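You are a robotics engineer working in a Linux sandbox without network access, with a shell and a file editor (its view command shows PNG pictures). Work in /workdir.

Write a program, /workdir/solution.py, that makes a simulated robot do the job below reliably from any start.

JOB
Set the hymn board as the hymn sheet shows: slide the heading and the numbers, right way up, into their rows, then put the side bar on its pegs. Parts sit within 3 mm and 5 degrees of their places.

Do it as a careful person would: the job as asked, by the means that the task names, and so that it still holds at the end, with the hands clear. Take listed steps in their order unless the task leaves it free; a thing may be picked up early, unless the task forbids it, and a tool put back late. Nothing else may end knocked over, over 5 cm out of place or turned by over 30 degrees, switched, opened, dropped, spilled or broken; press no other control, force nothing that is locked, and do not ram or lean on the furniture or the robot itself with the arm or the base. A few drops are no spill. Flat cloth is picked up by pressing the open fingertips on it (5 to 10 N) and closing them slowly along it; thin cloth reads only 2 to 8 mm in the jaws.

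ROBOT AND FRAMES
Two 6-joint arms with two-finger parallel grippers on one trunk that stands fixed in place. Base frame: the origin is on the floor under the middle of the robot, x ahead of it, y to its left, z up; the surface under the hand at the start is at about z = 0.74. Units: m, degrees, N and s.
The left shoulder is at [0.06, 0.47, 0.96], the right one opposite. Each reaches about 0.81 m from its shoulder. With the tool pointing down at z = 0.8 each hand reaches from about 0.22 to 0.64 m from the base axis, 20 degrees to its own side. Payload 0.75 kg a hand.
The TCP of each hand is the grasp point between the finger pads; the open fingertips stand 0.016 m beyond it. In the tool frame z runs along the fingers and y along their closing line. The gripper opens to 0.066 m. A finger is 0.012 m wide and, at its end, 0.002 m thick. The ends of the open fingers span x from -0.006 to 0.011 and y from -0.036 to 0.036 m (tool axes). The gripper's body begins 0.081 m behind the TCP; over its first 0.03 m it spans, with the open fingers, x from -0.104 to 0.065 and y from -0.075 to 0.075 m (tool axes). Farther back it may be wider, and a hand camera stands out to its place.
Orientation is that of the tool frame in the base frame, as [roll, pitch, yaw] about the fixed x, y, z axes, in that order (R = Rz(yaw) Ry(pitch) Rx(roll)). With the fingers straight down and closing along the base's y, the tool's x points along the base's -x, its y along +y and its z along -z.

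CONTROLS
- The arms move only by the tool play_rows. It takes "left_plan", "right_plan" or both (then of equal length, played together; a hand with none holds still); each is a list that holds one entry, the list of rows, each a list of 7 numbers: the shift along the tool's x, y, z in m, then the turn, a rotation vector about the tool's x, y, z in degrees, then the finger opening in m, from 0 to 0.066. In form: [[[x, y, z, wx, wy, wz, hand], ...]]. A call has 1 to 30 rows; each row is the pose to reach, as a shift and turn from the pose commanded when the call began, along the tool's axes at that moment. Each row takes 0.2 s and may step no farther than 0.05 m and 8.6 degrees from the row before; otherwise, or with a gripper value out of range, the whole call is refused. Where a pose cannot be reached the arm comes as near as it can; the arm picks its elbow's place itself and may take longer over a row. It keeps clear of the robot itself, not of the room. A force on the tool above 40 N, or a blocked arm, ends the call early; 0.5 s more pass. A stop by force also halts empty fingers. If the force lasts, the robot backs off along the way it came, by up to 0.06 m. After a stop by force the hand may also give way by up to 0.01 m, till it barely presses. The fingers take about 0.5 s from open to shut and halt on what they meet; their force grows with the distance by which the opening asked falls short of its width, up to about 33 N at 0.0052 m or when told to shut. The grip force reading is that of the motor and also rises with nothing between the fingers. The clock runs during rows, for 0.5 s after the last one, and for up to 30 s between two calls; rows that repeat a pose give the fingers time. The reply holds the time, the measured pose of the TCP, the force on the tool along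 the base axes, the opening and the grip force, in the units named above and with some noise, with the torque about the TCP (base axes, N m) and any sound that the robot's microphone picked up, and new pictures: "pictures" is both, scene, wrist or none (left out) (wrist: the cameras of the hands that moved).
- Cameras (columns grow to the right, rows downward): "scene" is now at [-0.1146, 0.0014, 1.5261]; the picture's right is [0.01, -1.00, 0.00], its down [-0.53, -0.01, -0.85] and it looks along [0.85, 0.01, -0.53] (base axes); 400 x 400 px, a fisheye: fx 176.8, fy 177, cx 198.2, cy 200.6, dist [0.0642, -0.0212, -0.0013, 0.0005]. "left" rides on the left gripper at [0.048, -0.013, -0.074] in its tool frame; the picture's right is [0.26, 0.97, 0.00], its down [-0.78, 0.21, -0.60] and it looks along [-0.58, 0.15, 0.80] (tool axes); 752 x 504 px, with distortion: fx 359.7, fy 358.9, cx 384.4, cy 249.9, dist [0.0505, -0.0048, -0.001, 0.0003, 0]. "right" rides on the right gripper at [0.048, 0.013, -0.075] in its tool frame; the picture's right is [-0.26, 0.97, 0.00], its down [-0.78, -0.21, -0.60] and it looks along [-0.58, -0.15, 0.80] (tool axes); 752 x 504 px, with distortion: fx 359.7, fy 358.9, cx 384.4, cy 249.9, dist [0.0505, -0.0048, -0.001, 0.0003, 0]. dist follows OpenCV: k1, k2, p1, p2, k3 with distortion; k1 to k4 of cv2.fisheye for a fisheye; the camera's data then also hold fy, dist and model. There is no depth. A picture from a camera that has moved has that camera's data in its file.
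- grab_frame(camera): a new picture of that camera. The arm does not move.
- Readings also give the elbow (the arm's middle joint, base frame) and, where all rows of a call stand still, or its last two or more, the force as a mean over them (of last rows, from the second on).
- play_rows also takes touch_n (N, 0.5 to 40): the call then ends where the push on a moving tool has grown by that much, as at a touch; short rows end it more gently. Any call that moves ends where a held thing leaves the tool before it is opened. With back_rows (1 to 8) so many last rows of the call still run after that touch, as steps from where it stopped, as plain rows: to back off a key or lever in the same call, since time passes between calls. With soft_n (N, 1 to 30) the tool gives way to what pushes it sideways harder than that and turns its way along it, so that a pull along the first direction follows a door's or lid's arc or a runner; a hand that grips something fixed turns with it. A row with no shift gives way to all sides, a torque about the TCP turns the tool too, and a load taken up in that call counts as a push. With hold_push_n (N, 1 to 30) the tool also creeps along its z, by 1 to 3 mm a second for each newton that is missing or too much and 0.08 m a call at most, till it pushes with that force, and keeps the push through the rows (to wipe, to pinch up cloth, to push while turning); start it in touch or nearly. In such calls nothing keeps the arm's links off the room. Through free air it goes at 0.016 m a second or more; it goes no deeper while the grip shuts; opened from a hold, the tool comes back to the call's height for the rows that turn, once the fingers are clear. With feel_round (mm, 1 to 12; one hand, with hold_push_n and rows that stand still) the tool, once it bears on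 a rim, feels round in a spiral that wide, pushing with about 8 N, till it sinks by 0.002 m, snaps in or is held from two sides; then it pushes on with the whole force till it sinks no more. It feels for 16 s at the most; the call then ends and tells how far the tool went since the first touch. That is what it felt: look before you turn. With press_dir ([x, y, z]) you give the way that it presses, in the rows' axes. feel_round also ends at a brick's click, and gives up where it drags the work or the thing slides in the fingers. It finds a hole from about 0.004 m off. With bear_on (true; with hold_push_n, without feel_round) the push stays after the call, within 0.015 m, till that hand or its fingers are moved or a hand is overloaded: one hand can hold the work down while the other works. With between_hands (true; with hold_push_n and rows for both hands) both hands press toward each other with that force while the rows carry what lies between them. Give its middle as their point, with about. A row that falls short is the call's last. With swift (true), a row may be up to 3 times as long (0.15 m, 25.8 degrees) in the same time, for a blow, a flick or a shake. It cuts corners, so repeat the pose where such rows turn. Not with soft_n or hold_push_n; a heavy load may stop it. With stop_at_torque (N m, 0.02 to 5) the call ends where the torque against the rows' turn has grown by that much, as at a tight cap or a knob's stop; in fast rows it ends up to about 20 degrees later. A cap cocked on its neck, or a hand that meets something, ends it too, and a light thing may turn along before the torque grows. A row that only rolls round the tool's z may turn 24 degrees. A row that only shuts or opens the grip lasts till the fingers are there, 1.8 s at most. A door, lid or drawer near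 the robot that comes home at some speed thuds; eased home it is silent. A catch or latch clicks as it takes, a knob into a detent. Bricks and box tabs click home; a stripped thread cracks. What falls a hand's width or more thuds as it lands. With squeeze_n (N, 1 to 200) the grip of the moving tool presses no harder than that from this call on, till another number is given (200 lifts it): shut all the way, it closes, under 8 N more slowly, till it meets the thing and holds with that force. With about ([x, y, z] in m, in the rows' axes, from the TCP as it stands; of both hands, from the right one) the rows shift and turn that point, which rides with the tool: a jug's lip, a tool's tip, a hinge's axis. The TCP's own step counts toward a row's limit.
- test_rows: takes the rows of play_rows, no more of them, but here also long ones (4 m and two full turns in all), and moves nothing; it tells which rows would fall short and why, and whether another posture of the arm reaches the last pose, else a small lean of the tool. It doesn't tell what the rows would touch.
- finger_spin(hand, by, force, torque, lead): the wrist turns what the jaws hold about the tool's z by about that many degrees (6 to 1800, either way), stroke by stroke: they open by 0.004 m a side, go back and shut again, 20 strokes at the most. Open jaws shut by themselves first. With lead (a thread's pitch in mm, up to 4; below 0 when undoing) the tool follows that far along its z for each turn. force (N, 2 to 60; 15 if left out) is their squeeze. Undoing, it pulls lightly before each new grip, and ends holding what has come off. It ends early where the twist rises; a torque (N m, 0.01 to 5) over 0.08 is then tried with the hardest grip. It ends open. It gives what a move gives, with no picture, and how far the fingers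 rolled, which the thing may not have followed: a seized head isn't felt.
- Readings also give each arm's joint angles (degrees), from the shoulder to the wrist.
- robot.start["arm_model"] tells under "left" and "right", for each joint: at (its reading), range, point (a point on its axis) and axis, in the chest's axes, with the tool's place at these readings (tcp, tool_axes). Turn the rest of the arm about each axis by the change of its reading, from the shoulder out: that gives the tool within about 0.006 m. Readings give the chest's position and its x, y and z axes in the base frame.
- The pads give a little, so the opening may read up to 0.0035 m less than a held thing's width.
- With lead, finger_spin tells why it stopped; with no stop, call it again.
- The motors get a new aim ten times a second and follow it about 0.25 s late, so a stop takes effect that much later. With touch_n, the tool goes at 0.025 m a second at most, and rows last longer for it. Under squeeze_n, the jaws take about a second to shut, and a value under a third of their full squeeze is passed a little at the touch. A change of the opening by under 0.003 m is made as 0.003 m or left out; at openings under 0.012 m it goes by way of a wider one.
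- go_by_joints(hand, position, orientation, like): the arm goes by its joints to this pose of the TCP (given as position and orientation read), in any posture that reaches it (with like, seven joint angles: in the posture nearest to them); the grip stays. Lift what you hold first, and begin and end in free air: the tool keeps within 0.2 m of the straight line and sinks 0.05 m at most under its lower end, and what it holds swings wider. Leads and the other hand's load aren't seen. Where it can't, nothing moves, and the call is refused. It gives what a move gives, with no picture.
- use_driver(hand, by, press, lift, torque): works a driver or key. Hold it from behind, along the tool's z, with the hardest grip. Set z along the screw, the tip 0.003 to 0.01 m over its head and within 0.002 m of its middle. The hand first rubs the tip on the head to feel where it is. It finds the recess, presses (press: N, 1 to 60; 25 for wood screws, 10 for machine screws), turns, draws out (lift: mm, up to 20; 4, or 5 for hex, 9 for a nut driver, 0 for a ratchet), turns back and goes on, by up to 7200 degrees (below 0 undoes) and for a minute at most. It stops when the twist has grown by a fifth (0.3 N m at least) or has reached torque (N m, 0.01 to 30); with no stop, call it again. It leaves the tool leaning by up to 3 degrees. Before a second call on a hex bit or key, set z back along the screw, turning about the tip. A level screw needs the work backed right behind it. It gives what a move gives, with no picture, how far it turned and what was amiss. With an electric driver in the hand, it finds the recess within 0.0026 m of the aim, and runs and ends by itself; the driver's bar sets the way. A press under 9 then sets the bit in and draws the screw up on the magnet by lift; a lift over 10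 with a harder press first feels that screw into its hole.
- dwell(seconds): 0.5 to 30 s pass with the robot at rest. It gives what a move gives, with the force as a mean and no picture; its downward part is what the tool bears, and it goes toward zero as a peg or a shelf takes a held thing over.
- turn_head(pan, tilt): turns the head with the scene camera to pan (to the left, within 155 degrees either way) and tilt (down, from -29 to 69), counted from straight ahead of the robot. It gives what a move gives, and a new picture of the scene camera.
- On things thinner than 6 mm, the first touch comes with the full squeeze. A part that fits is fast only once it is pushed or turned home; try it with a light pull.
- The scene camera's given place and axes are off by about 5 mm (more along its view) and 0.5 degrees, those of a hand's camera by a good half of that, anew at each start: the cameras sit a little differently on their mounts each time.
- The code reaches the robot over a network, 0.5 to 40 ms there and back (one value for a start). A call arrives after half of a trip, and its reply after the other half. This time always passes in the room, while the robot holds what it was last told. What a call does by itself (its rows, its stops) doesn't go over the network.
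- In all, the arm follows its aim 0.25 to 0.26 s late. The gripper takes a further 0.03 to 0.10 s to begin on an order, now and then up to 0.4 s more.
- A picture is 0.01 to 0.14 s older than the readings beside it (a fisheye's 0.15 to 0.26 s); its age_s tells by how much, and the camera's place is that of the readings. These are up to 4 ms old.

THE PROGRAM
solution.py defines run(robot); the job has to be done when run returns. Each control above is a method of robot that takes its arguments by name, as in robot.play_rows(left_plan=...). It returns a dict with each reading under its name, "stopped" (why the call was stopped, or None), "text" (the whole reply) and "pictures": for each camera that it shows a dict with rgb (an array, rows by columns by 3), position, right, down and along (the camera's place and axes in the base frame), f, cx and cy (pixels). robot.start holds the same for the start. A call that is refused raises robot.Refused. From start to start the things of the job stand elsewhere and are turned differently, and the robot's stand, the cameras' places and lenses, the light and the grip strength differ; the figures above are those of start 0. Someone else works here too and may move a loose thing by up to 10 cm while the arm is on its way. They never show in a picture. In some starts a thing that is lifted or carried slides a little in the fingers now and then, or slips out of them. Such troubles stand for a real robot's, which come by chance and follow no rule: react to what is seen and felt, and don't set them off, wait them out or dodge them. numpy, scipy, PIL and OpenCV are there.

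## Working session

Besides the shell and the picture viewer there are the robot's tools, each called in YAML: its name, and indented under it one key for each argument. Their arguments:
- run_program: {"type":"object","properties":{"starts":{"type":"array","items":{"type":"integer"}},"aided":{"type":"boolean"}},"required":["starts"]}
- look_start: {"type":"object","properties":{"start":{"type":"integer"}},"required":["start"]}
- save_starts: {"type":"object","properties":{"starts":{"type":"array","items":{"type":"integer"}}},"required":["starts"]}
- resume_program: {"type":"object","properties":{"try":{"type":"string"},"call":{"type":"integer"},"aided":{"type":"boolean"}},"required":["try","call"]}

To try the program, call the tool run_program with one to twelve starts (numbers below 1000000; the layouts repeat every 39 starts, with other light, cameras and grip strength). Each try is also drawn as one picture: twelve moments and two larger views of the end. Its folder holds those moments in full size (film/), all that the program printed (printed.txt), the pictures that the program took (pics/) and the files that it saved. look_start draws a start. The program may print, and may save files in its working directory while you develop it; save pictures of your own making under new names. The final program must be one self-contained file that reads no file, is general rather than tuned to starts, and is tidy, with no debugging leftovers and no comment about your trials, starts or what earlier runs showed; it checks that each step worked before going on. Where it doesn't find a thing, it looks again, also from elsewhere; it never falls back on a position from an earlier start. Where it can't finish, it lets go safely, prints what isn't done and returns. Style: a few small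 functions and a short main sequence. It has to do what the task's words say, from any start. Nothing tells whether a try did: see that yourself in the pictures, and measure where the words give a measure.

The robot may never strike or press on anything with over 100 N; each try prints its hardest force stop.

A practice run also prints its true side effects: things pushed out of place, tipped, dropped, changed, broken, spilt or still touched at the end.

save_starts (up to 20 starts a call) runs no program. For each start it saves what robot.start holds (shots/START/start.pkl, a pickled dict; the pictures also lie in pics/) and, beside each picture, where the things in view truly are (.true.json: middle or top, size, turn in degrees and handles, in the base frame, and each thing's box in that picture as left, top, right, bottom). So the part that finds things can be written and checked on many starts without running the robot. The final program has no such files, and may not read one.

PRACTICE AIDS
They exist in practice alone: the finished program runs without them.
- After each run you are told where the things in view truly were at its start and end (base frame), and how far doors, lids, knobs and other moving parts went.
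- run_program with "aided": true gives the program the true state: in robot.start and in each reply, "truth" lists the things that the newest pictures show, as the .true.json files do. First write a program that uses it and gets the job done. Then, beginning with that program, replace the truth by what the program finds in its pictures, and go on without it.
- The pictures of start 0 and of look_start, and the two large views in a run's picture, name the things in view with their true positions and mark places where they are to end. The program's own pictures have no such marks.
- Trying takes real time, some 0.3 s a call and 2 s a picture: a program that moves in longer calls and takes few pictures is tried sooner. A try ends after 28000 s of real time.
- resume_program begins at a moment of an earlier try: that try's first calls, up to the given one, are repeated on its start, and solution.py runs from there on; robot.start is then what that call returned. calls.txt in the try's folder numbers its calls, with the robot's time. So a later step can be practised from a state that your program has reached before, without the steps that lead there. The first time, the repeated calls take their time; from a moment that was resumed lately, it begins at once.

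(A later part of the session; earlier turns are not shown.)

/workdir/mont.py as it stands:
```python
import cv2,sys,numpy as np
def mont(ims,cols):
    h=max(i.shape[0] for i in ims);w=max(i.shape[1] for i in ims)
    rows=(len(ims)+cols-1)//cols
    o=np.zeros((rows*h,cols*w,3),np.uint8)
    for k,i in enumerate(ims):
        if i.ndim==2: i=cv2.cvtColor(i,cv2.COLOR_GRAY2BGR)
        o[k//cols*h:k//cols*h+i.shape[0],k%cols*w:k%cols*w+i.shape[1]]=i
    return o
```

```bash
cd /workdir && cat src/e_survey.py src/h_main.py
```

```text
# ---------------------------------------------------------------- survey

MOUNT_DOUBT = 4, 3, 4, 0.25, 0.25, 0.25
TOP_VIEWS = (0, 25), (20, 25), (-20, 25), (170, 0), (150, -15), (135, -30)
TEST_VIEWS = ((0, 20, 200), (40, 0, 180), (150, -20, 200), (80, -5, 170), (-20, 30, 160), (-80, 15, 200),
              (-25, 5, 230), (115, -25, 200), (185, -30, 190), (140, 0, 190), (-100, 30, 170))


class Scene:
    """The arms, where the board is and was at first, and the cards that are set in it."""

    def __init__(self, robot):
        self.robot, self.arms = robot, [Arm(robot, "left"), Arm(robot, "right")]
        self.arms[0].other, self.arms[1].other = self.arms[::-1]
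        self.board = self.origin = None
        self.filled, self.closed, self.model = {}, False, BOARD

    def go(self, arm, pose):
        """Brings one hand to a pose, with the other one out of the way."""
        arm.other.travel(arm.other.park)
        arm.travel(pose)

    def suggestions(self, shape):
        """Places within reach where the head's camera seems to show the shape, as the head looks about."""
        for pan in (0, 25, -25):
            for arm in self.arms:
                arm.travel(arm.park)
            self.robot.turn_head(pan=pan, tilt=50)
            self.robot.dwell(seconds=0.5)
            picture = self.robot.grab_frame(camera="scene")["pictures"]["scene"]
            places = likely_places(Shot(picture, camera_pose(picture)), shape, shift(480, 0, TABLE), 680,
                                   90 if shape is BAR else 180, lambda pose: not 240 < pose[0, 3] < 740)
            yield from places[:3]

    def hover(self, point, distance, views=TOP_VIEWS):
        """Brings a hand's camera to look at a point, and gives that arm, if any can do so."""
        for (heading, lean), arm in itertools.product(views, sorted(self.arms, key=lambda arm: -arm.side * point[1])):
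            pose = view_pose(arm, point, heading * arm.side, lean, distance)
            if np.isfinite(arm.strain(pose)):
                arm.asked = 66
                self.go(arm, pose)
                return arm

    def view(self, point, distance=280, views=TOP_VIEWS):
        arm = self.hover(point, distance, views)
        return arm and arm.look()

    def views_round(self, *points):
        """Pictures of these points of the table, then of places ever farther round them."""
        for radius, count in ((0, 1), (90, 4), (190, 8)):
            for k, point in itertools.product(range(count), points):
                near = apply(shift(*point[:2], TABLE + FLOOR) @ turn("z", 360 * k / count), [radius, 0, 0])
                shot = self.view(near) if near[0] > 230 else None
                if shot:
                    yield shot, near


def view_pose(arm, point, heading, lean, distance):
    """The tool pose from which the camera has `point` in the clear part of its picture."""
    hand = hand_pose(heading, lean)
    return shift(*point - apply(hand @ arm.stated_mount, distance * unit(np.array([0, -0.2, 1])))) @ hand


def best_fit(shot, shape, guess, spread, swing, wrong=lambda pose: False):
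    """The best fit at the likely places round a guess, or a row farther, if any has enough of an outline."""
    def best_of(poses):
        fits = [fit for fit in (Fit(shot, shape, pose, ROUGH, 20) for pose in poses) if fit.count > 100]
        return max((fit for fit in fits if not wrong(fit.pose)), key=lambda fit: fit.share * fit.count, default=None)

    guesses = [guess] + likely_places(shot, shape, guess, spread, swing, wrong)[:4]
    if shape is BAR:
        guesses += [pose @ turn("y", roll) for pose in bar_guesses(shot, guess[:3, 3]) for roll in (0, -15, 15)]
    best = best_of(guesses)
    return best_of(best.pose @ shift(0, y) for y in (0, -PITCH, PITCH)) if best and spread > PITCH else best


def solve_errors(arm, sightings, board):
    """Joint errors and camera mount that put the board in one level place in all pictures."""
    doubt = np.r_[0.5, 0.5, 0.5, 1.5, 1.5, 1.5, 0.3, 0.3, 0.3, 0.2, 0.2, 0.2, 100, 100, 0.5, 30]

    def place(x):
        return board @ twist([*x[12:15], 0, 0, x[15]])

    def misfit(x):
        misses = [root @ untwist(inv(forward(arm.side, q + x[:6]) @ arm.mount @ twist(x[6:12]) @ seen) @ place(x))
                  for q, seen, root in sightings]
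        return np.r_[np.ravel(misses), x / doubt]

    best = least_squares(misfit, np.r_[arm.error, np.zeros(10)], loss="soft_l1", x_scale=np.minimum(doubt, 2))
    note("solve", best.x, np.abs(best.fun).max())
    return best.x[:6], arm.mount @ twist(best.x[6:12]), levelled(place(best.x), TABLE)


def calibrate(scene, arm, board):
    """Learns a hand's camera mount from its fingertips, and its joint errors from views of the board."""
    sightings, tips_seen, aim = [], 0.0, board[:3, 3] + [-90, 50 * arm.side, RAIL_TOP]
    for heading, lean, distance in TEST_VIEWS:
        pose = view_pose(arm, aim, heading * arm.side, lean, distance)
        if len(sightings) == 6 or np.isinf(arm.strain(pose)):
            continue
        scene.go(arm, pose)
        shot = arm.look()
        tips = Fit(Shot(shot.lens, arm.stated_mount), fingertips(arm.opening), np.eye(4), MOUNT_DOUBT, 25)
        if tips.share > tips_seen:
            tips_seen, arm.mount = tips.share, inv(tips.pose) @ arm.stated_mount
        shot.pose = arm.pose @ arm.mount
        fit = best_fit(shot, BOARD, board, 30 if sightings else 90, 9)
        note("calib", arm.name, heading, lean, "tips", tips.share, untwist(tips.pose), "board", *([fit.share, fit.count, fit.pose] if fit else []))
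        if fit and fit.share > 0.55:
            spread = np.linalg.inv(fit.weight + 1e-6 * np.eye(6)) + np.diag([0.3, 0.3, 0.3, 0.08, 0.08, 0.08]) ** 2
            sightings.append((arm.q, inv(shot.pose) @ fit.pose, np.linalg.cholesky(np.linalg.inv(spread)).T))
            arm.error, mount, board = solve_errors(arm, sightings, levelled(fit.pose, TABLE))
    if len(sightings) < 3:
        raise Trouble(f"the {arm.name} hand does not see the board")
    arm.mount = mount
    return board


def meet_board(scene):
    """Finds the board, calibrates both arms on it and makes them agree on where it is."""
    for guess in scene.suggestions(BOARD):
        try:
            left, right = scene.arms
            scene.board = scene.origin = calibrate(scene, left, guess)
            right.base = scene.board @ inv(calibrate(scene, right, scene.board))
            note("board", scene.board, right.base)
            if np.linalg.norm(apply(right.base, scene.board[:3, 3]) - scene.board[:3, 3]) < 40:
                return
            right.base = np.eye(4)
        except Trouble as trouble:
            print(trouble)
    raise Trouble("the board was not found")


def collect_cards(scene):
    """Looks to both sides of the board until it has seen a heading and enough numbers."""
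    cards = []
    for shot, near in scene.views_round(*(scene.board[:3, 3] + [0, 240 * side, 0] for side in (1, -1))):
        for card in spot_cards(shot, near, HEADING) + spot_cards(shot, near, NUMBER):
            if all(np.linalg.norm(card.pose[:2, 3] - other.pose[:2, 3]) > 25 for other in cards):
                cards.append(card)
                note("card", card.shape.size[0], card.pose)
        headings, numbers = ([card for card in cards if card.shape is shape] for shape in (HEADING, NUMBER))
        if headings and len(numbers) >= 3 * (len(ROWS) - 1):
            return headings[0], numbers
    raise Trouble("some of the cards were not found")


def read_sheet(scene, numbers):
    """Reads the sheet behind the board; gives a sample card for each of its digits, in reading order."""
    for aside, distance in ((-110, 300), (-170, 300), (-50, 300), (-110, 380), (30, 340), (-240, 340)):
        plane = shift(*scene.board[:2, 3] + [255, aside], TABLE + 110) @ turn("z", -90) @ turn("x", 70)
        shot = scene.view(plane[:3, 3], distance, ((180, -45), (165, -45), (150, -45), (180, -35), (150, -35)))
        tiles = read_tiles(shot, plane) if shot else []
        note("tiles", len(tiles))
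        if tiles:
            likeness = np.array(tiles) @ np.array([card.face for card in numbers]).T
            slots, chosen = linear_sum_assignment(-likeness)
            note("likeness", likeness[slots, chosen], chosen, likeness.max(1) - likeness[slots, chosen])
            if likeness[slots, chosen].min() > 0.9:
                return [numbers[k] for k in chosen]
    raise Trouble("the hymn sheet could not be read")


def find_again(scene, shape, last, wrong=lambda pose: False, cover=()):
    """Finds the board or the bar: where it was seen last, where the head's camera suggests, or round about."""
    bar = shape is BAR
    known = [] if last is None else [levelled(last, np.clip(last[2, 3], TABLE, TABLE + FLOOR * bar))]
    about = [scene.origin @ shift(x, y) for y in (0, -90, 70) for x in (-420, 420, -210, 210, 0)]
    for guess in itertools.filterfalse(wrong, itertools.chain(known, scene.suggestions(shape), about)):
        # Close to the robot its trunk hides the near end, so the far end has to be in the picture.
        aim = guess[:3, 3] + [np.clip(480 - guess[0, 3], 0, 45), 0, RAIL_TOP]
        for shot in filter(None, (scene.view(aim, distance) for distance in (280, 340))):
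            shot.cover += cover
            fit = best_fit(shot, shape, guess, 110, 45 if bar else 15, wrong)
            note("find", guess, *([fit.share, fit.count, fit.pose] if fit else []))
            if fit and fit.share > (0.65 if bar else 0.5):
                return fit.pose
    raise Trouble(f"the {'side bar' if bar else 'board'} was not found")


def find_bar(scene, last):
    """The side bar, which is not to be mistaken for the bar that is fixed to the board."""
    fixed = scene.board @ shift(-BAR_SEAT[0, 3], BAR_SEAT[1, 3])
    pose = find_again(scene, BAR, last, lambda pose: np.all(np.abs(inv(fixed) @ pose)[:2, 3] < (25, 160)))
    return pose @ turn("z", 0 if pose[:3, 0] @ scene.board[:3, 0] > 0 else 180)


def find_card(scene, card):
    """A loose card like this one, as near as may be to where that was seen last."""
    def is_set(pose):
        x, y, z = (inv(scene.board) @ pose)[:3, 3]
        return z < LIP_TOP and any(abs(y - row) < 6 and HOME < x < span[1] - 10 for row, span in scene.filled.items())

    def distance(pose):
        return np.linalg.norm(pose[:2, 3] - card.pose[:2, 3])

    for tries, (shot, near) in enumerate(scene.views_round(card.pose[:3, 3])):
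        fits = [card.fit(shot, guess, LOOSE, 0)[0] for guess in card_guesses(shot, near, card.shape)]
        note("twins", *(x for fit in fits if fit.share > 0.5 for x in (fit.share, fit.pose)))
        twins = [fit.pose for fit in fits
                 if fit.share > 0.65 and not is_set(fit.pose) and card.shows_at(shot, fit.pose)]
        if any(distance(pose) < 115 + 60 * tries for pose in twins):
            return min(twins, key=distance)
    raise Trouble("a card was not found again")


# ---------------------------------------------------------------- the job

def fence_off(scene, heading):
    """Keeps the low hands within the work's own part of the table, which ends beyond the heading."""
    for arm in scene.arms:
        if arm.side * (heading.pose - scene.board)[1, 3] > 0:
            arm.fence = arm.side * heading.pose[1, 3] + 112


def set_numbers(scene, digits, numbers):
    """Sets the digits in reading order, each with the like card that is easiest to bring there."""
    for digit, row in zip(digits, np.repeat(ROWS[1:], 3)):
        way = way_in(NUMBER, row)
        card = min(filter(digit.alike, numbers), key=lambda card: next_leg(scene, scene.board, card, way)[0])
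        numbers.remove(card)
        set_card(scene, card, row)


def set_hymn_board(scene):
    meet_board(scene)
    heading, numbers = collect_cards(scene)
    digits = read_sheet(scene, numbers)
    fence_off(scene, heading)
    if heading_must_wait(scene, heading, numbers):
        set_numbers(scene, digits, numbers)
        set_card(scene, heading, ROWS[0])
    else:
        set_card(scene, heading, ROWS[0])
        set_numbers(scene, digits, numbers)
    set_bar(scene)


def left_undone(scene):
    full = [row for row, (start, end, _) in scene.filled.items() if end - start > HEADING.size[0] - 1]
    moved = scene.origin is not None and np.linalg.norm((scene.board - scene.origin)[:3, 3]) > 30
    return ([f"row {k + 1}" for k, row in enumerate(ROWS) if row not in full]
            + ["the side bar"] * (not scene.closed) + ["sliding the board back"] * bool(moved))


def run(robot):
    scene = Scene(robot)
    try:
        for arm in scene.arms:
            arm.sync()
        set_hymn_board(scene)
    except (Trouble, ValueError, robot.Refused) as trouble:
        print(f"Not done: {', '.join(left_undone(scene))}. Reason: {trouble}.")
    try:
        free_hands(scene)
        for arm in scene.arms:
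            arm.travel(arm.park)
    except Trouble as trouble:
        print("The hands are not parked:", trouble)
```

```bash
cd /workdir && cat pv.py && ls runs/040_start321131/pics/*.png | sed 's/.*\///' | tr '\n' ' ' && cat runs/040_start321131/printed.txt | uniq -c && ls runs/040_start917077/pics/*.png | tail -12 | sed 's/.*\///' | tr '\n' ' '; ls runs/040_start917077/film
```

```text
import cv2,numpy as np,sys,glob,json,os
from mont import mont
r,s=sys.argv[1].split('_'); d=f'runs/{int(r):03d}_start{s}'
fs=sorted((f for f in glob.glob(d+'/pics/*.png')),key=lambda f:int(os.path.basename(f).split('_')[0]))
ims=[]
for k in map(int,sys.argv[2].split(',')):
    im=cv2.resize(cv2.imread(fs[k]),(752,504)); im=cv2.resize(im,None,fx=float(sys.argv[3]),fy=float(sys.argv[3]),interpolation=cv2.INTER_AREA)
    cv2.putText(im,f'{k} '+os.path.basename(fs[k])[:-4],(5,18),0,.6,(0,255,0),2); ims.append(im)
cv2.imwrite(sys.argv[5] if len(sys.argv)>5 else 'v/a.png',mont(ims,int(sys.argv[4])))
print(len(fs))
000_left.png 000_right.png 000_scene.png 007_scene.png 009_scene.png 012_left.png 014_left.png 017_left.png 020_left.png 023_left.png 029_left.png 036_right.png 040_right.png 044_right.png 048_right.png 051_right.png 054_right.png 060_left.png 064_right.png 068_left.png 072_right.png 074_right.png 079_left.png 087_left.png 091_left.png 094_left.png 099_left.png 101_left.png 109_left.png 113_left.png 119_left.png 123_left.png 127_left.png 132_left.png 134_left.png 143_left.png 145_left.png 150_left.png 154_left.png 159_left.png 163_left.png 167_left.png 174_left.png 178_left.png 183_left.png 194_left.png 196_left.png 200_left.png 205_left.png 207_left.png 211_left.png 216_left.png 218_left.png 222_left.png 227_left.png 229_left.png 233_left.png 238_left.png 240_left.png 244_left.png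 249_left.png 251_left.png 255_left.png 260_left.png 262_left.png 266_left.png 271_left.png 273_left.png 277_left.png 282_left.png 284_left.png 287_left.png 291_left.png 293_left.png 296_left.png 301_left.png 304_left.png 307_left.png 312_left.png 314_left.png 318_left.png 323_left.png 325_left.png 328_left.png 334_left.png 336_left.png 339_left.png 344_left.png 346_left.png 350_left.png 355_left.png 357_left.png 360_left.png 366_left.png 368_left.png 371_left.png 376_left.png 378_left.png 382_left.png 387_left.png 389_left.png 392_left.png 397_left.png 399_left.png 403_left.png 408_left.png 410_left.png 413_left.png 418_left.png 420_left.png 424_left.png 429_left.png 431_left.png 434_left.png 439_left.png 441_left.png 445_left.png 450_left.png 452_left.png 455_left.png       1 trying again: the left arm was stopped: stopped in row 19 (left hand): the held thing left the tool; the commanded pose is now the measured one
     25 trying again: a part is not where it was
      1 Not done: row 1, row 3, row 4, row 5, the side bar. Reason: a step failed again and again.
685_left.png 689_left.png 694_right.png 704_right.png 713_right.png 715_right.png 717_right.png 719_right.png 725_right.png 727_right.png 744_right.png 748_right.png 00_0s.png
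01_44s.png
02_102s.png
03_150s.png
04_244s.png
05_376s.png
06_573s.png
07_766s.png
08_949s.png
09_1116s.png
10_1309s.png
11_1472s.png
```

```bash
cd /workdir && cat src/f_plan.py
```

```text
# ---------------------------------------------------------------- choosing hands and grips

# How awkward each lean of the hand is: leaning back, its camera sees the work ever more from the side.
LEANS = {20: 0.0, 12: 0.1, 26: 0.1, 31: 0.3, 4: 0.2, -4: 0.4, -12: 0.7, -20: 1.0, -28: 1.5, -36: 2.2, -42: 3.0}
# Leaning fingertips slip over a rail, the more so where cards leave little of it to hook.
HOOK_LEANS = {0: 0.0, 10: 0.1, -10: 0.3, 20: 1.0, -20: 1.5}
RELAY_COST = 2.5

# The tool in the part's frame, the part's width between the fingers, and whether it can be set with that grip.
Grip = namedtuple("Grip", "cost lean hold width sets")
# A part's poses on the board: for a last look, for the aim, and down into its place; how near it has to come to the
# aim and to the last pose; and how much lower its left end hangs, till that meets the board and it swivels level.
Way = namedtuple("Way", "poses within arrived dip", defaults=[0])


def grips_for(shape):
    if shape is BAR:
        return [Grip(cost + max(lean, 0) / 40, lean, turn("z", heading) @ grip_on(0, lean, -15, 0, 7), 49, True)
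                for lean, cost in LEANS.items() for heading in (90, -90)]
    if shape is HEADING:
        return [Grip(cost, lean, grip_on(heading, lean, x), 52, heading == 0) for lean, cost in LEANS.items()
                for heading, x in ((0, 15), (0, 30), (0, 46), (180, 15), (180, -20))]
    return [Grip(cost + 0.3 * (width == 52), lean, grip_on(heading, lean), width, width == 38)
            for lean, cost in LEANS.items() for heading, width in ((0, 52), (90, 38), (180, 52), (270, 38))]


def way_in(shape, row):
    if shape is BAR:
        poses = [shift(x, 0, z) @ BAR_SEAT for x, z in ((0.3, 29), (0.3, 15), (0.3, -3), (5, -4), (1, -4))]
        return Way(poses, (0.5, 0.5, 1.5), (5, 12, 6.7))
    if shape is HEADING:
        poses = [shift(x, row, FLOOR + z) for x, z in ((125, 32), (123, 18), (123, 10), (104, -1))]
        return Way(poses, (2.0, 0.6, 1.5), (8, 1.4, 6), 14)
    return Way([shift(81, row, FLOOR + z) for z in (18, 4, -1.5)], (1.5, 0.5, 1.5), (7, 1.3, 6))


def dipped(hold, way):
    """The hold on the heading once it has swivelled level."""
    x = apply(hold, [3, 0, TIP_Z])[0]
    return shift(x) @ turn("y", -np.degrees(way.dip / (x + HEADING.size[0] / 2))) @ shift(-x) @ hold


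def supported(scene, pose, margin=0):
    """Whether the table is known to lie under a pose: as it did under the board's near end at first."""
    return pose[0, 3] > scene.origin[0, 3] - 160 + margin


def relays(scene, board, shape):
    """Places on top of the board's lips where a part can be left for the other hand, or for another grip."""
    if shape is BAR:
        places = [shift(x, BAR_SEAT[1, 3] + y * PITCH, LIP_TOP) for x in (-15, 10, 35) for y in (-1.5, -0.5, 0.5, 1.5)]
    else:
        places = [shift(x, y, LIP_TOP) @ turn("z", angle) for y in np.minimum(RAILS[1:], RAILS[-1] - 1.5)
                  for x in ((-20, 10, 38) if shape is NUMBER else (5, 20)) for angle in (0, 180)]
    return [place for place in places
            if supported(scene, board @ place) and (board @ place)[0, 3] - shape.size[1] / 2 > TRUNK_FRONT]


def pick_costs(scene, grips, pose):
    """For each hand and grip, how awkward it is to hold a part in this pose."""
    return np.array([[grip.cost + arm.strain(pose @ grip.hold) for grip in grips] for arm in scene.arms])


def entry_costs(scene, grips, board, way):
    """For each hand and grip, how awkward it is to bring the part down its way."""
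    def cost(arm, grip):
        return grip.cost + arm.strain(*(board @ pose @ dipped(grip.hold, way) for pose in way.poses[1:]))

    return np.array([[1.5 * cost(arm, grip) if grip.sets else np.inf for grip in grips] for arm in scene.arms])


def next_leg(scene, board, part, way):
    """The cost of the best route to the part's place, and the hand, grip and way for its first leg."""
    grips = grips_for(part.shape)
    shunned = [4 * (grip.width == part.missed) + 0.25 * part.leans_tried.count(grip.lean) for grip in grips]
    here = pick_costs(scene, grips, part.pose) + shunned
    there = entry_costs(scene, grips, board, way)
    routes = [((here + there).min(), here + there, way)]
    for place in relays(scene, board, part.shape) if routes[0][0] > here.min() + RELAY_COST + there.min() else ():
        stop = pick_costs(scene, grips, board @ place)
        cost = (here + stop).min() + RELAY_COST + (stop + there).min()
        routes.append((cost, here + stop, Way([raised(place, z) for z in (20, 5, -1.5)], (2.5, 2.5, 2), (8, 4, 8))))
    cost, first, way = min(routes, key=lambda route: route[0])
    arm, grip = np.unravel_index(first.argmin(), first.shape)
    return cost, scene.arms[arm], grips[grip], way


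def best_stroke(scene, start, end, leans=LEANS):
    """The cost, hand and posture for moving two fingertips, set along x, from one pose to another."""
    hands = [(cost, grip_on(heading, lean)) for lean, cost in leans.items() for heading in (90, -90)]
    return min(((cost + arm.strain(start @ hand, end @ hand), arm, hand) for arm in scene.arms for cost, hand in hands),
               key=lambda stroke: stroke[0])


def pusher(x, row, opening):
    """Fingertips that push a row: the right one behind the card's edge, while the left one rides on its face."""
    return shift(x, row, FLOOR + 1.1) @ turn("y", np.degrees(1.9 / opening)) @ shift(-opening / 2)


def best_push(scene, board, row, edge, stop):
    """The cost, hand, posture, opening and end for pushing a card's right edge to `stop`, or part of that way."""
    opening, stop = (62, EDGE - 14) if edge > EDGE else (23, stop)
    start = board @ pusher(edge + 4, row, opening)
    pushes = [(*best_stroke(scene, start, board @ pusher(end, row, opening)), opening, end)
              for end in (stop, stop + 25, stop + 45) if end < max(edge - 12, stop + 1)]
    return min(pushes, key=lambda push: push[0] + (push[4] - stop) / 30)


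def best_hook(scene, goal):
    """The cost, hand, row, tool pose on the board and end for sliding the board to a goal, or part of that way."""
    travel, hooks = (goal - scene.board)[:2, 3], []
    way = np.sign(travel @ scene.board[:2, 1])
    for row, part in itertools.product([*ROWS, BELOW_ROWS] if way > 0 else ROWS, (1, 0.6, 0.3)):
        filled = row in scene.filled
        hook = shift(-8, row + 9 * way, (RAIL_TOP if filled else FLOOR) - 5)
        start = scene.board @ hook
        end = shift(*4 * unit(travel) + (part - 1) * travel) @ levelled(goal, scene.board[2, 3]) @ hook
        if row == BELOW_ROWS or (supported(scene, start, -40) and supported(scene, end, -40)):
            leans = {lean: cost * (5 if filled else 1) for lean, cost in HOOK_LEANS.items()}
            cost, arm, hand = best_stroke(scene, start, shift(*25 * unit(travel)) @ end, leans)
            hooks.append((cost + 2.5 * filled + 5 * (1 - part), arm, row, hook @ hand, end @ hand))
    return min(hooks, key=lambda hook: hook[0], default=[np.inf] * 5)


def place_to_work(scene, part, row):
    """Where the board has to lie for a part's place to be in easy reach: where it is, or nearer than at first."""
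    def cost(board):
        entry = entry_costs(scene, grips_for(part.shape), board, way).min()
        if part.shape is BAR:
            return entry + max(0, TRUNK_FRONT + 60 - apply(board, [0, RAILS[0], 0])[0]) / 15
        edges = way.poses[-1][0, 3] + part.shape.size[0] / 2, 70
        return max(entry, *(best_push(scene, board, row, edge, 43)[0] for edge in edges))

    way, places, best = way_in(part.shape, row), [], (np.inf, scene.board)
    for pull in range(0, 151, 15):
        board = scene.origin @ shift(0, -np.sign(scene.origin[0, 1]) * pull)
        places.append((cost(shift(8) @ board) + 0.7 + (pull / 110) ** 2, board))
    for effort, board in sorted([(cost(scene.board), scene.board)] + places, key=lambda place: place[0]):
        if effort < best[0] and supported(scene, board @ shift(0, row), 8 * (board is not scene.board)):
            effort += max(0, next_leg(scene, board, part, way)[0] - 7)
            best = (effort, board) if effort < best[0] else best
    return best[1]


def too_far(scene, board, heading, limit):
    """Whether the heading's route costs more than `limit`, and would be easier if it were drawn nearer."""
    return (heading.pose[0, 3] > 540 and np.isfinite(best_stroke(scene, heading.pose @ shift(0, 35), heading.pose)[0])
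            and next_leg(scene, board, heading, way_in(HEADING, ROWS[0]))[0] > limit)


def heading_must_wait(scene, heading, numbers):
    """Whether loose numbers are in the heading's way, as it is drawn nearer or as it sticks out of its row."""
    board = place_to_work(scene, heading, ROWS[0])
    end = board @ shift(HEADING.size[0] + 20, ROWS[0])
    return (too_far(scene, board, heading, 6.5)
            or any(np.all(np.abs(inv(end) @ card.pose)[:2, 3] < (70, 72)) for card in numbers))
```

```bash
cd /workdir && cat src/d_arm.py; cat dev.py; cat build.sh
```

```text
# ---------------------------------------------------------------- arms

UPPER_ARM, FOREARM, HAND, ELBOW_SET = np.hypot(60, 300), 300.0, 200.0, np.degrees(np.arctan2(60, 300))
DOWN = turn("x", 180)


def joint_frames(side, q):
    frames = [shift(60, 470 * side, 960) @ turn("z", -side * q[0])]
    for link in (turn("y", q[1]), shift(60, 0, 300) @ turn("y", q[2] - 90), turn("x", -side * q[3]),
                 shift(FOREARM) @ turn("y", q[4]), turn("x", -side * q[5]), shift(HAND) @ turn("y", 90)):
        frames.append(frames[-1] @ link)
    return frames


def forward(side, q):
    return joint_frames(side, q)[-1]


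def inverse(side, pose):
    """The joint angles for a tool pose; beyond reach, those of the stretched arm."""
    wrist = apply(pose, [0, 0, -HAND]) - [60, 470 * side, 960]
    bend = np.arccos(min(1.0, (wrist @ wrist - UPPER_ARM ** 2 - FOREARM ** 2) / (2 * UPPER_ARM * FOREARM)))
    shoulder = (np.arctan2(np.hypot(*wrist[:2]), wrist[2])
                - np.arctan2(FOREARM * np.sin(bend), UPPER_ARM + FOREARM * np.cos(bend)))
    q = np.degrees([-side * np.arctan2(wrist[1], wrist[0]), shoulder, bend]) + [0, -ELBOW_SET, ELBOW_SET]
    rest = turn("y", 90 - q[1] - q[2]) @ turn("z", side * q[0]) @ pose @ turn("y", -90)
    roll, pitch, spin = np.degrees([np.arctan2(rest[1, 0], -rest[2, 0]), np.arccos(np.clip(rest[0, 0], -1, 1)),
                                    np.arctan2(rest[0, 1], rest[0, 2])])
    return np.r_[q, -side * roll, pitch, -side * spin]


def gravity_load(side, q):
    """About how much the arm's own weight twists each joint, in N m."""
    frames = joint_frames(side, q)
    masses = [(1, apply(frames[1], [20, 0, 180]), 0.8), (2, apply(frames[2], [190, 0, 0]), 0.75),
              (5, apply(frames[6], [-10, 0, -100]), 0.8)]
    axes = [-side * frames[0][:3, 2], frames[1][:3, 1], frames[2][:3, 1],
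            -side * frames[3][:3, 0], frames[4][:3, 1], -side * frames[5][:3, 0]]
    return np.array([sum(np.cross(at - frames[j][:3, 3], [0, 0, -0.00981 * kg]) @ axes[j]
                         for link, at, kg in masses if link >= j) for j in range(6)])


def tool_angles(pose):
    return Rotation.from_matrix((pose @ DOWN)[:3, :3]).as_euler("ZYX", degrees=True)


def hand_pose(heading, lean):
    """A tool at the origin whose camera side faces `heading` and whose fingers lean that way by `lean`."""
    return turn("z", heading) @ turn("y", -lean) @ DOWN


def grip_on(heading, lean, x=0.0, y=0.0, z=0.0):
    """A tool whose fingertips stand over (x, y) with their lowest edge at height z."""
    hand = hand_pose(heading, lean)
    tips = apply(hand, [[TIP_X[0], 0, TIP_Z], [TIP_X[1], 0, TIP_Z]])
    middle = tips[0] + np.clip(0.5 - lean / 100, 0.15, 0.85) * (tips[1] - tips[0])
    return shift(x - middle[0], y - middle[1], z - tips[:, 2].min()) @ hand


class Arm:
    """One arm. It makes up for sag and friction in its joints and for the errors of their readings."""

    SAG = np.array([0, 0.155, 0.14, 0.15, 0.15, 0])
    FRICTION = np.array([0.15, 0.15, 0.1, 0.15, 0.15, 0.18])
    LOAD_FRICTION = np.array([0, 0.085, 0.08, 0.05, 0.05, 0])
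    BULK = np.array([[x, y, z] for x in (-104, 65) for y in (-30, 30) for z in (-81, -111)]
                    + [[0, 75, -81], [0, -75, -81], [0, 58, -55], [0, -58, -55], [-22, 0, -45], [22, 0, -45]])

    def __init__(self, robot, name):
        self.robot, self.name, self.side = robot, name, 1 if name == "left" else -1
        self.error, self.drift, self.asked, self.fence = np.zeros(6), np.zeros(6), 66.0, np.inf
        self.read(robot.start)
        self.stated_mount = inv(forward(self.side, self.q)) @ camera_pose(robot.start["pictures"][name])
        self.mount, self.base, self.command, self.other = self.stated_mount, np.eye(4), None, None
        self.park = shift(330, 480 * self.side, 980) @ hand_pose(60 * self.side, 0)

    def read(self, reply):
        pose = shift(*np.array(reply[self.name + "_position"]) * 1000)
        pose[:3, :3] = Rotation.from_euler("xyz", reply[self.name + "_orientation"], degrees=True).as_matrix()
        self.q, self.opening = inverse(self.side, pose), reply[self.name + "_grip_width"] * 1000
        self.force = np.array(reply[self.name + "_contact_force"])

    @property
    def pose(self):
        return self.tool(self.q)

    def wrist(self, pose):
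        """Where the wrist lies for a tool pose, counted from the shoulder."""
        return apply(pose, [0, 0, -HAND]) - apply(self.base, [60, 470 * self.side, 960])

    def tool(self, q):
        return self.base @ forward(self.side, q + self.error)

    def joints(self, pose):
        return inverse(self.side, inv(self.base) @ pose) - self.error

    def strain(self, *poses):
        """How near the worst of the poses comes to the joints' limits or to what stands about; endless if too near."""
        worst = 0.0
        for pose in poses:
            q, (x, y, z) = self.joints(pose), apply(pose, self.BULK).T
            joints = (65 - q[2]) / 40, (44 - q[2]) / 8, np.max((np.abs(q[2:] - [80, 0, 68, 0]) - [60, 58, 43, 156]) / 4)
            room = np.max([np.minimum(TRUNK_FRONT - x, TRUNK_TOP - z) + 10, TABLE + BOARD_TOP + 15 - z]) / 4
            aside = np.max(np.minimum(self.side * y - self.fence, 870 - z)) / 10
            worst = max(worst, *joints, room, aside)
        return worst if worst < 3 else np.inf

    def lead(self, q, way):
        """How far the command must lie ahead of each joint that moves the given way (-1, 0 or 1)."""
        load = gravity_load(self.side, q)
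        return self.drift - self.SAG * load + way * (self.FRICTION + self.LOAD_FRICTION * np.abs(load))

    def sync(self):
        """Gives the arm its own place, with the elbow bent, as an absolute command from which later rows count."""
        q = np.where(np.arange(6) == 2, np.maximum(self.q, 30), self.q)
        q[1] -= (q[2] - self.q[2]) / 2
        self.command = forward(self.side, q + self.lead(q, 0))
        angles = Rotation.from_matrix(self.command[:3, :3]).as_euler("xyz", degrees=True)
        try:
            self.read(self.robot.go_by_joints(hand=self.name, position=(self.command[:3, 3] / 1000).tolist(),
                                              orientation=angles.tolist(), like=np.insert(q, 2, 0).tolist()))
        except self.robot.Refused as refusal:
            print("the arm stays as it is:", refusal)

    def play(self, commands, **options):
        """Sends joint commands as rows, with more rows in between where a step would be too long."""
        way = [self.command]
        for q in commands:
            last, step = way[-1], untwist(inv(way[-1]) @ forward(self.side, q))
            parts = 1 + int(max(np.linalg.norm(step[:3]) / 48, np.linalg.norm(step[3:]) / 8.3))
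            way += [last @ twist(step * (k + 1) / parts) for k in range(parts)]
        for first in range(1, len(way), 30):
            poses = way[first:first + 30]
            rows = [[*(untwist(inv(self.command) @ pose) / [1000, 1000, 1000, 1, 1, 1]).tolist(), self.asked / 1000]
                    for pose in poses]
            try:
                reply = self.robot.play_rows(**{self.name + "_plan": [rows]}, pictures="none", **options)
            except self.robot.Refused as refusal:
                raise Trouble(f"the {self.name} arm's move was refused: {refusal}")
            self.command = poses[-1]
            self.read(reply)
            if reply["stopped"]:
                self.sync()
                self.other.sync()
                raise Trouble(f"the {self.name} arm was stopped: {reply['stopped']}")

    def follow(self, path):
        """Moves through joint angles, one set a row; returns the way that each joint went last."""
        commands, way = [], np.zeros(6)
        for before, q, after in zip([self.q] + path, path, path[1:] + path[-1:]):
            way = np.where(np.abs(after - before) > 0.02, np.sign(after - before), way)
            commands.append(q + self.lead(q, way))
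        self.play(commands + commands[-1:])
        return way

    def in_reach(self, pose, reach):
        """The pose, drawn toward the shoulder if its wrist lies farther from that than `reach`."""
        wrist = self.wrist(pose)
        return shift(*unit(wrist[:2]) * min(0, np.sqrt(reach ** 2 - wrist[2] ** 2) - np.hypot(*wrist[:2]))) @ pose

    def line(self, start, end, speed):
        """Joint angles along a smoothly timed move. The wrist turns the way its range allows, upright if empty."""
        angles, goal = tool_angles(start), tool_angles(end)
        spin = self.joints(end) - self.joints(start)
        goal[0] += 360 * round((self.side * (spin[5] - spin[0]) - goal[0] + angles[0]) / 360)
        travel, upright = end[:3, 3] - start[:3, 3], self.asked > 0 and abs(goal[0] - angles[0]) > 60
        reach = max(595, *(np.linalg.norm(self.wrist(pose)) for pose in (start, end)))
        count = int(max(np.linalg.norm(travel) / speed * 5, np.linalg.norm(goal - angles) / 4.5, 2)) + 1
        path = []
        for part in (1 - np.cos(np.pi * np.arange(1, count + 1) / count)) / 2:
            yaw, *tilt = angles + part * (goal - angles)
            pitch, roll = np.array(tilt) * (1 - upright * np.sin(np.pi * part))
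            pose = shift(*start[:3, 3] + part * travel) @ turn("z", yaw) @ turn("y", pitch) @ turn("x", roll) @ DOWN
            path.append(self.joints(self.in_reach(pose, min(reach, 604))))
        return path

    def slide(self, *poses, speed=30):
        """Moves through poses that may touch the work, or lie a little inside it."""
        corners = (self.pose,) + poses
        return self.follow([q for start, end in zip(corners, corners[1:]) for q in self.line(start, end, speed)])

    def move(self, *poses, speed=110):
        """Moves through free air, checks the arrival and learns how far the joints trail their commands."""
        for _ in range(2):
            start, way = self.q, self.slide(*poses, speed=speed)
            miss = self.joints(poses[-1]) - self.q
            if np.linalg.norm(poses[-1][:3, 3] - self.pose[:3, 3]) < 12 and np.abs(miss).max() < 4:
                self.drift += 0.15 * (way * (self.q - start) > 0.5) * np.clip(miss, -0.5, 0.5)
                return
            self.sync()
            poses = poses[-1:]
        raise Trouble(f"the {self.name} arm did not get where it was sent")

    def shove(self, goal):
        """Slides a load along the table, sending the command on by as much as the soft joints leave the hand behind."""
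        beyond = np.zeros(2)
        for _ in range(3):
            self.slide(shift(*beyond) @ goal, speed=35)
            lag = goal[:2, 3] - self.pose[:2, 3]
            note("  lag", goal[:3, 3] - self.pose[:3, 3], self.force)
            if np.linalg.norm(lag) < 5:
                return
            beyond = np.clip(beyond + lag, -32, 32)

    def travel(self, goal):
        """Goes up, across and down to a pose."""
        start, goal = self.pose, self.in_reach(goal, 601)
        if np.linalg.norm(untwist(inv(start) @ goal)) < 8:
            return
        level, corners = np.clip(max(start[2, 3], goal[2, 3]), 816, 880), []
        if np.linalg.norm(goal[:2, 3] - start[:2, 3]) > 20 or np.linalg.norm(untwist(inv(start) @ goal)[3:]) > 10:
            corners = [self.in_reach(raised(pose, level - pose[2, 3]), 601)
                       for pose in (start, goal) if pose[2, 3] < level - 2]
        self.move(*corners, goal, speed=150)

    def settle(self, pose, within, frame, points=((3, 0, TIP_Z),), tries=20):
        """Nudges points of the tool to where `pose` has them, within so many mm along the axes of `frame`.

        The joints stick and slip, so each nudge moves as few of them as will do.
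        """
        def miss_at(q):
            now = self.tool(q)
            return np.r_[np.ravel((apply(pose, points) - apply(now, points)) @ frame[:3, :3] / within),
                         untwist(inv(now) @ pose)[3:] / 0.7]

        for _ in range(tries):
            miss = miss_at(self.q)
            if np.abs(miss).max() < 1 or np.linalg.norm((pose - self.pose)[:3, 3]) > 12:
                break
            slopes = np.stack([miss - miss_at(self.q + 0.1 * e) for e in np.eye(6)], 1) / 0.1
            choices = [np.linalg.lstsq(slopes * used, miss, rcond=None)[0] * used
                       for used in itertools.product((0, 1), repeat=6) if any(used)]
            nudge = min(choices, key=lambda c: np.sum((miss - slopes @ c) ** 2) + 0.35 * np.count_nonzero(c))
            way, command, rest = np.sign(nudge), inverse(self.side, self.command), self.q + self.lead(self.q, 0)
            play = self.lead(self.q, 1) - self.lead(self.q, 0)
            slack = np.clip(way * (command - rest), 0.9 * play, play + 0.5)
            goal = rest + way * (slack + np.clip(np.abs(nudge), 0.06, 1.5))
            before = self.q
            self.play([(command + goal) / 2, goal, goal])
            trace("nudge", self.name, before, nudge, command - rest, goal - rest, self.q - before, self.asked)
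        return np.abs(miss_at(self.q)).max() < 1

    def grip(self, opening, **options):
        self.asked = opening
        self.play([inverse(self.side, self.command)] * 4, **options)

    def look(self):
        picture = self.robot.grab_frame(camera=self.name)["pictures"][self.name]
        self.q = inverse(self.side, camera_pose(picture) @ inv(self.stated_mount))
        return Shot(picture, self.pose @ self.mount, [(finger_cover(self.opening), self.pose)])


import pickle, os
np.set_printoptions(suppress=True, linewidth=220, precision=2)
LOG = []
SPY = []
NOTES = open('notes.txt', 'w')
_print = print


def print(*items, file=None):
    _print(*items, file=NOTES, flush=True)
    if file is None:
        _print(SPY[0].n if SPY else '', *items)


def flat(p):
    return np.r_[p[:3, 3], Rotation.from_matrix(p[:3, :3]).as_euler('xyz', degrees=True)]


def note(*items):
    def show(x):
        if isinstance(x, np.ndarray):
            return str((flat(x) if x.shape == (4, 4) else x).round(2 if x.shape != (4, 4) else 1)).replace('  ', ' ').replace('  ', ' ')
        return f'{x:.2f}' if isinstance(x, float) else str(x)
    print(f'{SPY[0].n if SPY else ""}/{sum(l["kind"] == "look" for l in LOG) - 1}', *map(show, items), file=NOTES)


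class Spy:
    def __init__(self, robot):
        self.r, self.start, self.Refused, self.n = robot, robot.start, robot.Refused, 0
        SPY[:] = [self]
        if 'left' not in robot.start.get('pictures', {}) or 'right' not in robot.start['pictures']:
            self.start = dict(robot.dwell(seconds=0.5))
            self.start['pictures'] = {h: robot.grab_frame(camera=h)['pictures'][h] for h in ('left', 'right')}

    def __getattr__(self, name):
        def call(**k):
            r = getattr(self.r, name)(**k)
            self.n += 1
            LOG.append(dict(kind='call', n=self.n, name=name, args=k, r={a: b for a, b in r.items() if a != 'pictures'}))
            if k.get('camera') == 'scene':
                LOG.append(dict(kind='look', tag='scene', h='scene', n=self.n, pic=r['pictures']['scene']))
            return r
        return call


_look = Arm.look
def look(self, tag=''):
    import sys
    s = _look(self)
    LOG.append(dict(kind='look', tag=tag or sys._getframe(1).f_code.co_name, h=self.name, q=self.q, pose=s.pose, tool=self.pose, opening=self.opening, n=self.robot.n, pic=s.lens))
    return s
Arm.look = look


def dump():
    for l in LOG:
        if l['kind'] == 'look' and 'rgb' in l['pic']:
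            l['pic'] = dict(l['pic']); l['pic']['jpg'] = cv2.imencode('.jpg', l['pic'].pop('rgb'), [cv2.IMWRITE_JPEG_QUALITY, 95, cv2.IMWRITE_JPEG_SAMPLING_FACTOR, cv2.IMWRITE_JPEG_SAMPLING_FACTOR_444])[1]
    pickle.dump(LOG, open('log.pkl', 'wb'))


def trace(*items):
    LOG.append(dict(kind='trace', items=items))


def remember(scene, part):
    LOG[-1].update(board=scene.board, filled={r: v[:2] for r, v in scene.filled.items()}, part=part and dict(width=part.shape.size[0], pose=part.pose, face=part.face, marks=part.printing.marks.astype(np.float32)))


_run = run
def run(robot):
    try:
        _run(Spy(robot))
    finally:
        dump()
#!/bin/bash
# usage: build.sh [extra files]
cd /workdir; cat src/[a-z]_*.py "$@" > solution.py; cat src/[a-z]_*.py > lib.py; python3 -c "import ast;ast.parse(open('solution.py').read())"
```

```bash
cd /workdir && python3 pv.py 040_321131 44,45,46,47,48,49 0.8 2 v/a.png && python3 pv.py 040_917077 -8,-7,-6,-5,-4,-3,-2,-1 0.5 4 v/b.png; cat runs/040_start321131/pics/200_left.json
```

```text
120
177
{"position": [0.4023, 0.2891, 0.8809], "right": [0.1296, 0.9253, 0.3565], "down": [0.9364, -0.2325, 0.263], "along": [0.3262, 0.2997, -0.8965], "f": 359.7, "cx": 384.4, "cy": 249.9, "fy": 358.9, "dist": [0.0505, -0.0048, -0.001, 0.0003, 0], "model": "radial", "age_s": 0.072}
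```

View /workdir/v/a.png

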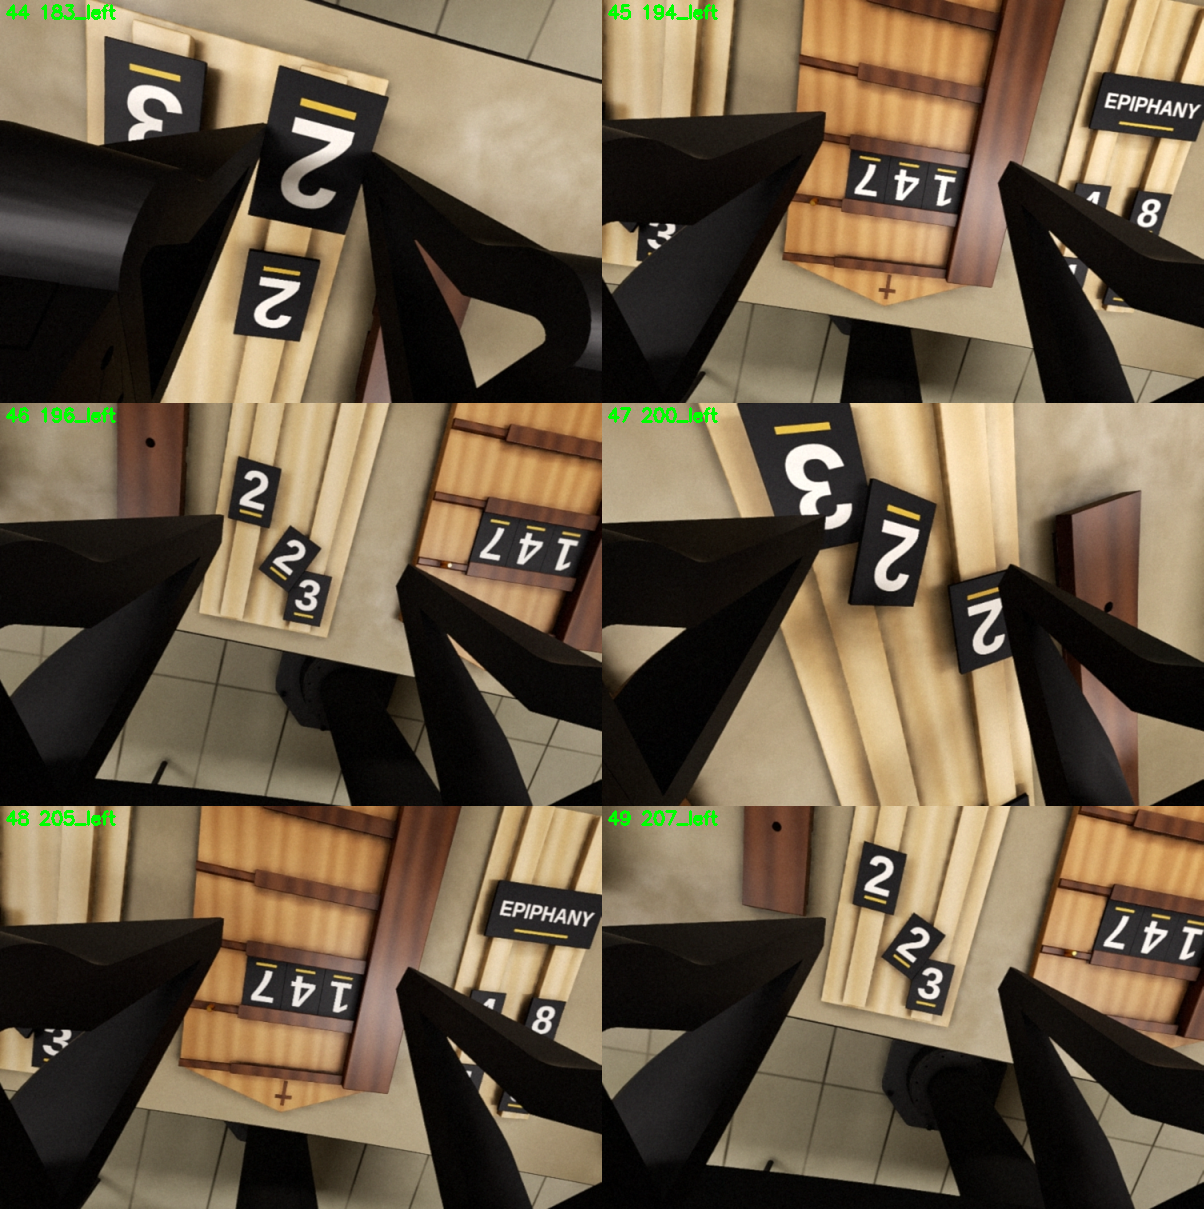

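View /workdir/v/b.png

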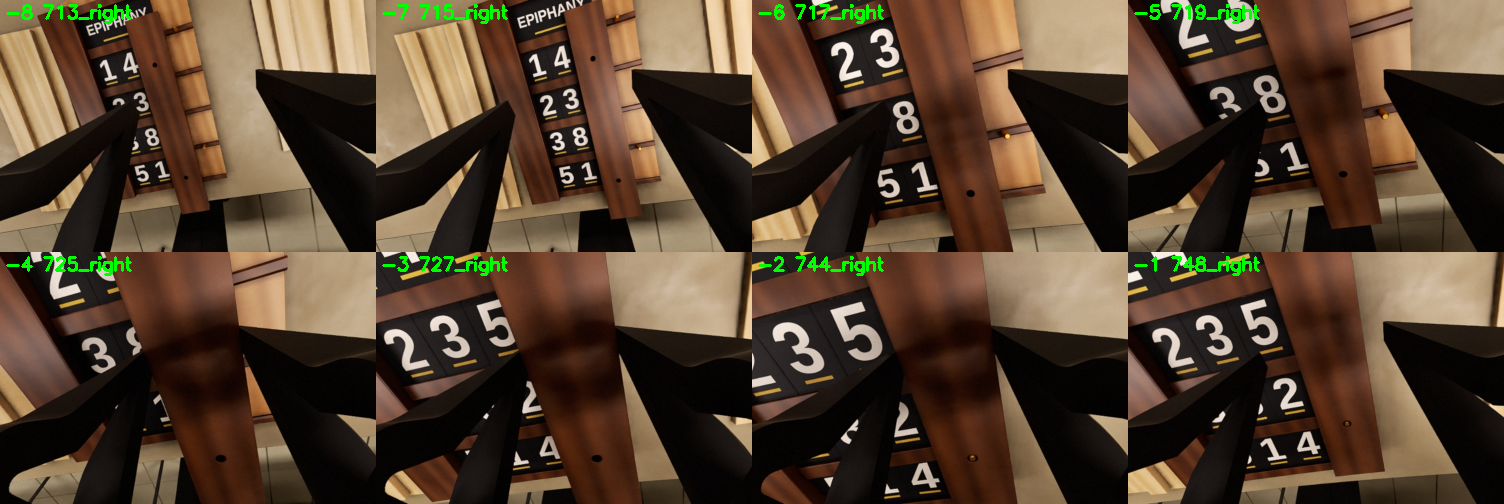

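```bash
cd /workdir && cat src/[a-z]_*.py > lib.py && cat xlib.py | head -60; sed -n 170,205p runs/040_start321131/calls.txt | cut -c1-150; nproc
```

```text
import numpy as np, pickle, time
from scipy.spatial.transform import Rotation as Rot
def rmat(yaw=0,tilt=0,side=0,flip=0):
    R0=np.diag([-1.,1,-1]) if not flip else np.diag([1.,-1,-1])
    return Rot.from_euler('z',yaw,degrees=True).as_matrix()@Rot.from_euler('x',side,degrees=True).as_matrix()@Rot.from_euler('y',-tilt,degrees=True).as_matrix()@R0
def eul(R): return [float(v) for v in Rot.from_matrix(R).as_euler('xyz',degrees=True)]
class X:
    def __init__(s,robot): s.r=robot; s.log=[]; s.cmd={}; s.grip={'left':.066,'right':.066}
    def go(s,h,p,pic=True,tag='',**k):
        try: r=s.r.go_by_joints(hand=h,position=[float(v) for v in p],orientation=eul(rmat(**k)))
        except s.r.Refused as e:
            print('refused',h,p,k,e); return
        s.cmd[h]=[np.array(p,float),rmat(**k)]
        return s.note(h,r,pic,tag)
    def note(s,h,r,pic,tag):
        g=s.r.grab_frame(camera=h) if pic else None
        if r['stopped']: print('stopped',tag,r['stopped'])
        s.log.append(dict(h=h,tag=tag,cmd=[c.copy() for c in s.cmd[h]],r={k:v for k,v in r.items() if k!='pictures'},pic=g['pictures'][h] if g else None,g={k:v for k,v in g.items() if k!='pictures'} if g else None)); return r
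    def rows(s,h,ds,grip=None,pic=True,tag='',**k):
        p,R=s.cmd[h]
        if grip is not None: s.grip[h]=grip
        rows=[[float(v) for v in R.T@np.array(d,float)]+[0,0,0,s.grip[h]] for d in ds]
        r=s.r.play_rows(**{h+'_plan':[rows]},pictures='none',**k)
        s.cmd[h]=[p+np.array(ds[-1]),R]
        return s.note(h,r,pic,tag)
    def save(s): pickle.dump(s.log,open('log.pkl','wb'))
def pose(R=None,p=(0,0,0)):
    T=np.eye(4)
    if R is not None: T[:3,:3]=R
    T[:3,3]=p
    return T
def inv(T): return pose(T[:3,:3].T,-T[:3,:3].T@T[:3,3])
def rot(a,t):
    c,s=np.cos(np.radians(t)),np.sin(np.radians(t)); i,j=(a+1)%3,(a+2)%3; T=np.eye(4); T[i,i]=T[j,j]=c;T[i,j]=-s;T[j,i]=s; return T
def frames(h,q,L=(60,300,300,200)):
    sg=1 if h=='left' else -1
    T=[pose(None,(60,470*sg,960))@rot(2,-sg*q[0])]
    T.append(T[-1]@rot(1,q[1])); T.append(T[-1]@pose(None,(L[0],0,L[1]))@rot(1,q[2]-90))
    T.append(T[-1]@rot(0,-sg*q[3])); T.append(T[-1]@pose(None,(L[2],0,0))@rot(1,q[4])); T.append(T[-1]@rot(0,-sg*q[5]))
    T.append(T[-1]@pose(None,(L[3],0,0))@rot(1,90))
    return T
def fk(h,q,L=(60,300,300,200)): return frames(h,q,L)[-1]
def diff(A,B): return np.r_[A[:3,3]-B[:3,3],Rot.from_matrix(A[:3,:3]@B[:3,:3].T).as_rotvec(degrees=True)]
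def rd(r,h): return pose(Rot.from_euler('xyz',r[h+'_orientation'],degrees=True).as_matrix(),np.array(r[h+'_position'])*1000)
def jq(r,h): return np.delete(r[h+'_joint angles'],2)
def jac(h,q):
    T=fk(h,q); return np.stack([diff(fk(h,q+np.eye(6)[a]*1e-3),T)/1e-3 for a in range(6)],1)
def ik(h,T,q):
    q=np.array(q,float)
    for _ in range(8): q+=np.linalg.solve(jac(h,q),diff(T,fk(h,q)))
    return q
class J:
    def __init__(s,robot,h): s.r=robot; s.h=h; s.log=[]; s.grip=.066
    def got(s,r,tag):
        s.q=ik(s.h,rd(r,s.h),jq(r,s.h)); s.log.append(dict(tag=tag,h=s.h,q=s.q,qc=ik(s.h,s.T,s.q),p=rd(r,s.h),f=r[s.h+'_contact_force'],m=r[s.h+'_moment'],j=jq(r,s.h),t=r['time'],stopped=r['stopped'])); s.qc=s.log[-1]['qc']; return r
    def go(s,p,**k):
        s.T=pose(rmat(**k),np.array(p)*1000.); return s.got(s.r.go_by_joints(hand=s.h,position=list(p),orientation=eul(rmat(**k))),'go')
    def play(s,qs,tag='',**k):
        rows=[]
        for q in qs:
170 417.0 s grab_frame
171 421.7 s play_rows
172 421.7 s grab_frame
173 430.1 s play_rows
174 432.6 s play_rows
175 432.7 s grab_frame
176 435.2 s play_rows
177 436.5 s play_rows
178 443.1 s play_rows
179 445.6 s play_rows
180 445.6 s grab_frame
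181 450.5 s play_rows
182 450.5 s grab_frame
183 459.1 s play_rows
184 461.6 s play_rows
185 461.6 s grab_frame
186 464.3 s play_rows
187 465.6 s play_rows
188 472.2 s play_rows
189 474.7 s play_rows
190 474.8 s grab_frame
191 479.5 s play_rows
192 479.5 s grab_frame
193 488.0 s play_rows
194 490.5 s play_rows
195 490.6 s grab_frame
196 493.2 s play_rows
197 494.5 s play_rows
198 501.1 s play_rows
199 503.6 s play_rows
200 503.6 s grab_frame
201 508.5 s play_rows
202 508.6 s grab_frame
203 516.9 s play_rows
204 519.4 s play_rows
205 519.4 s grab_frame
2
```

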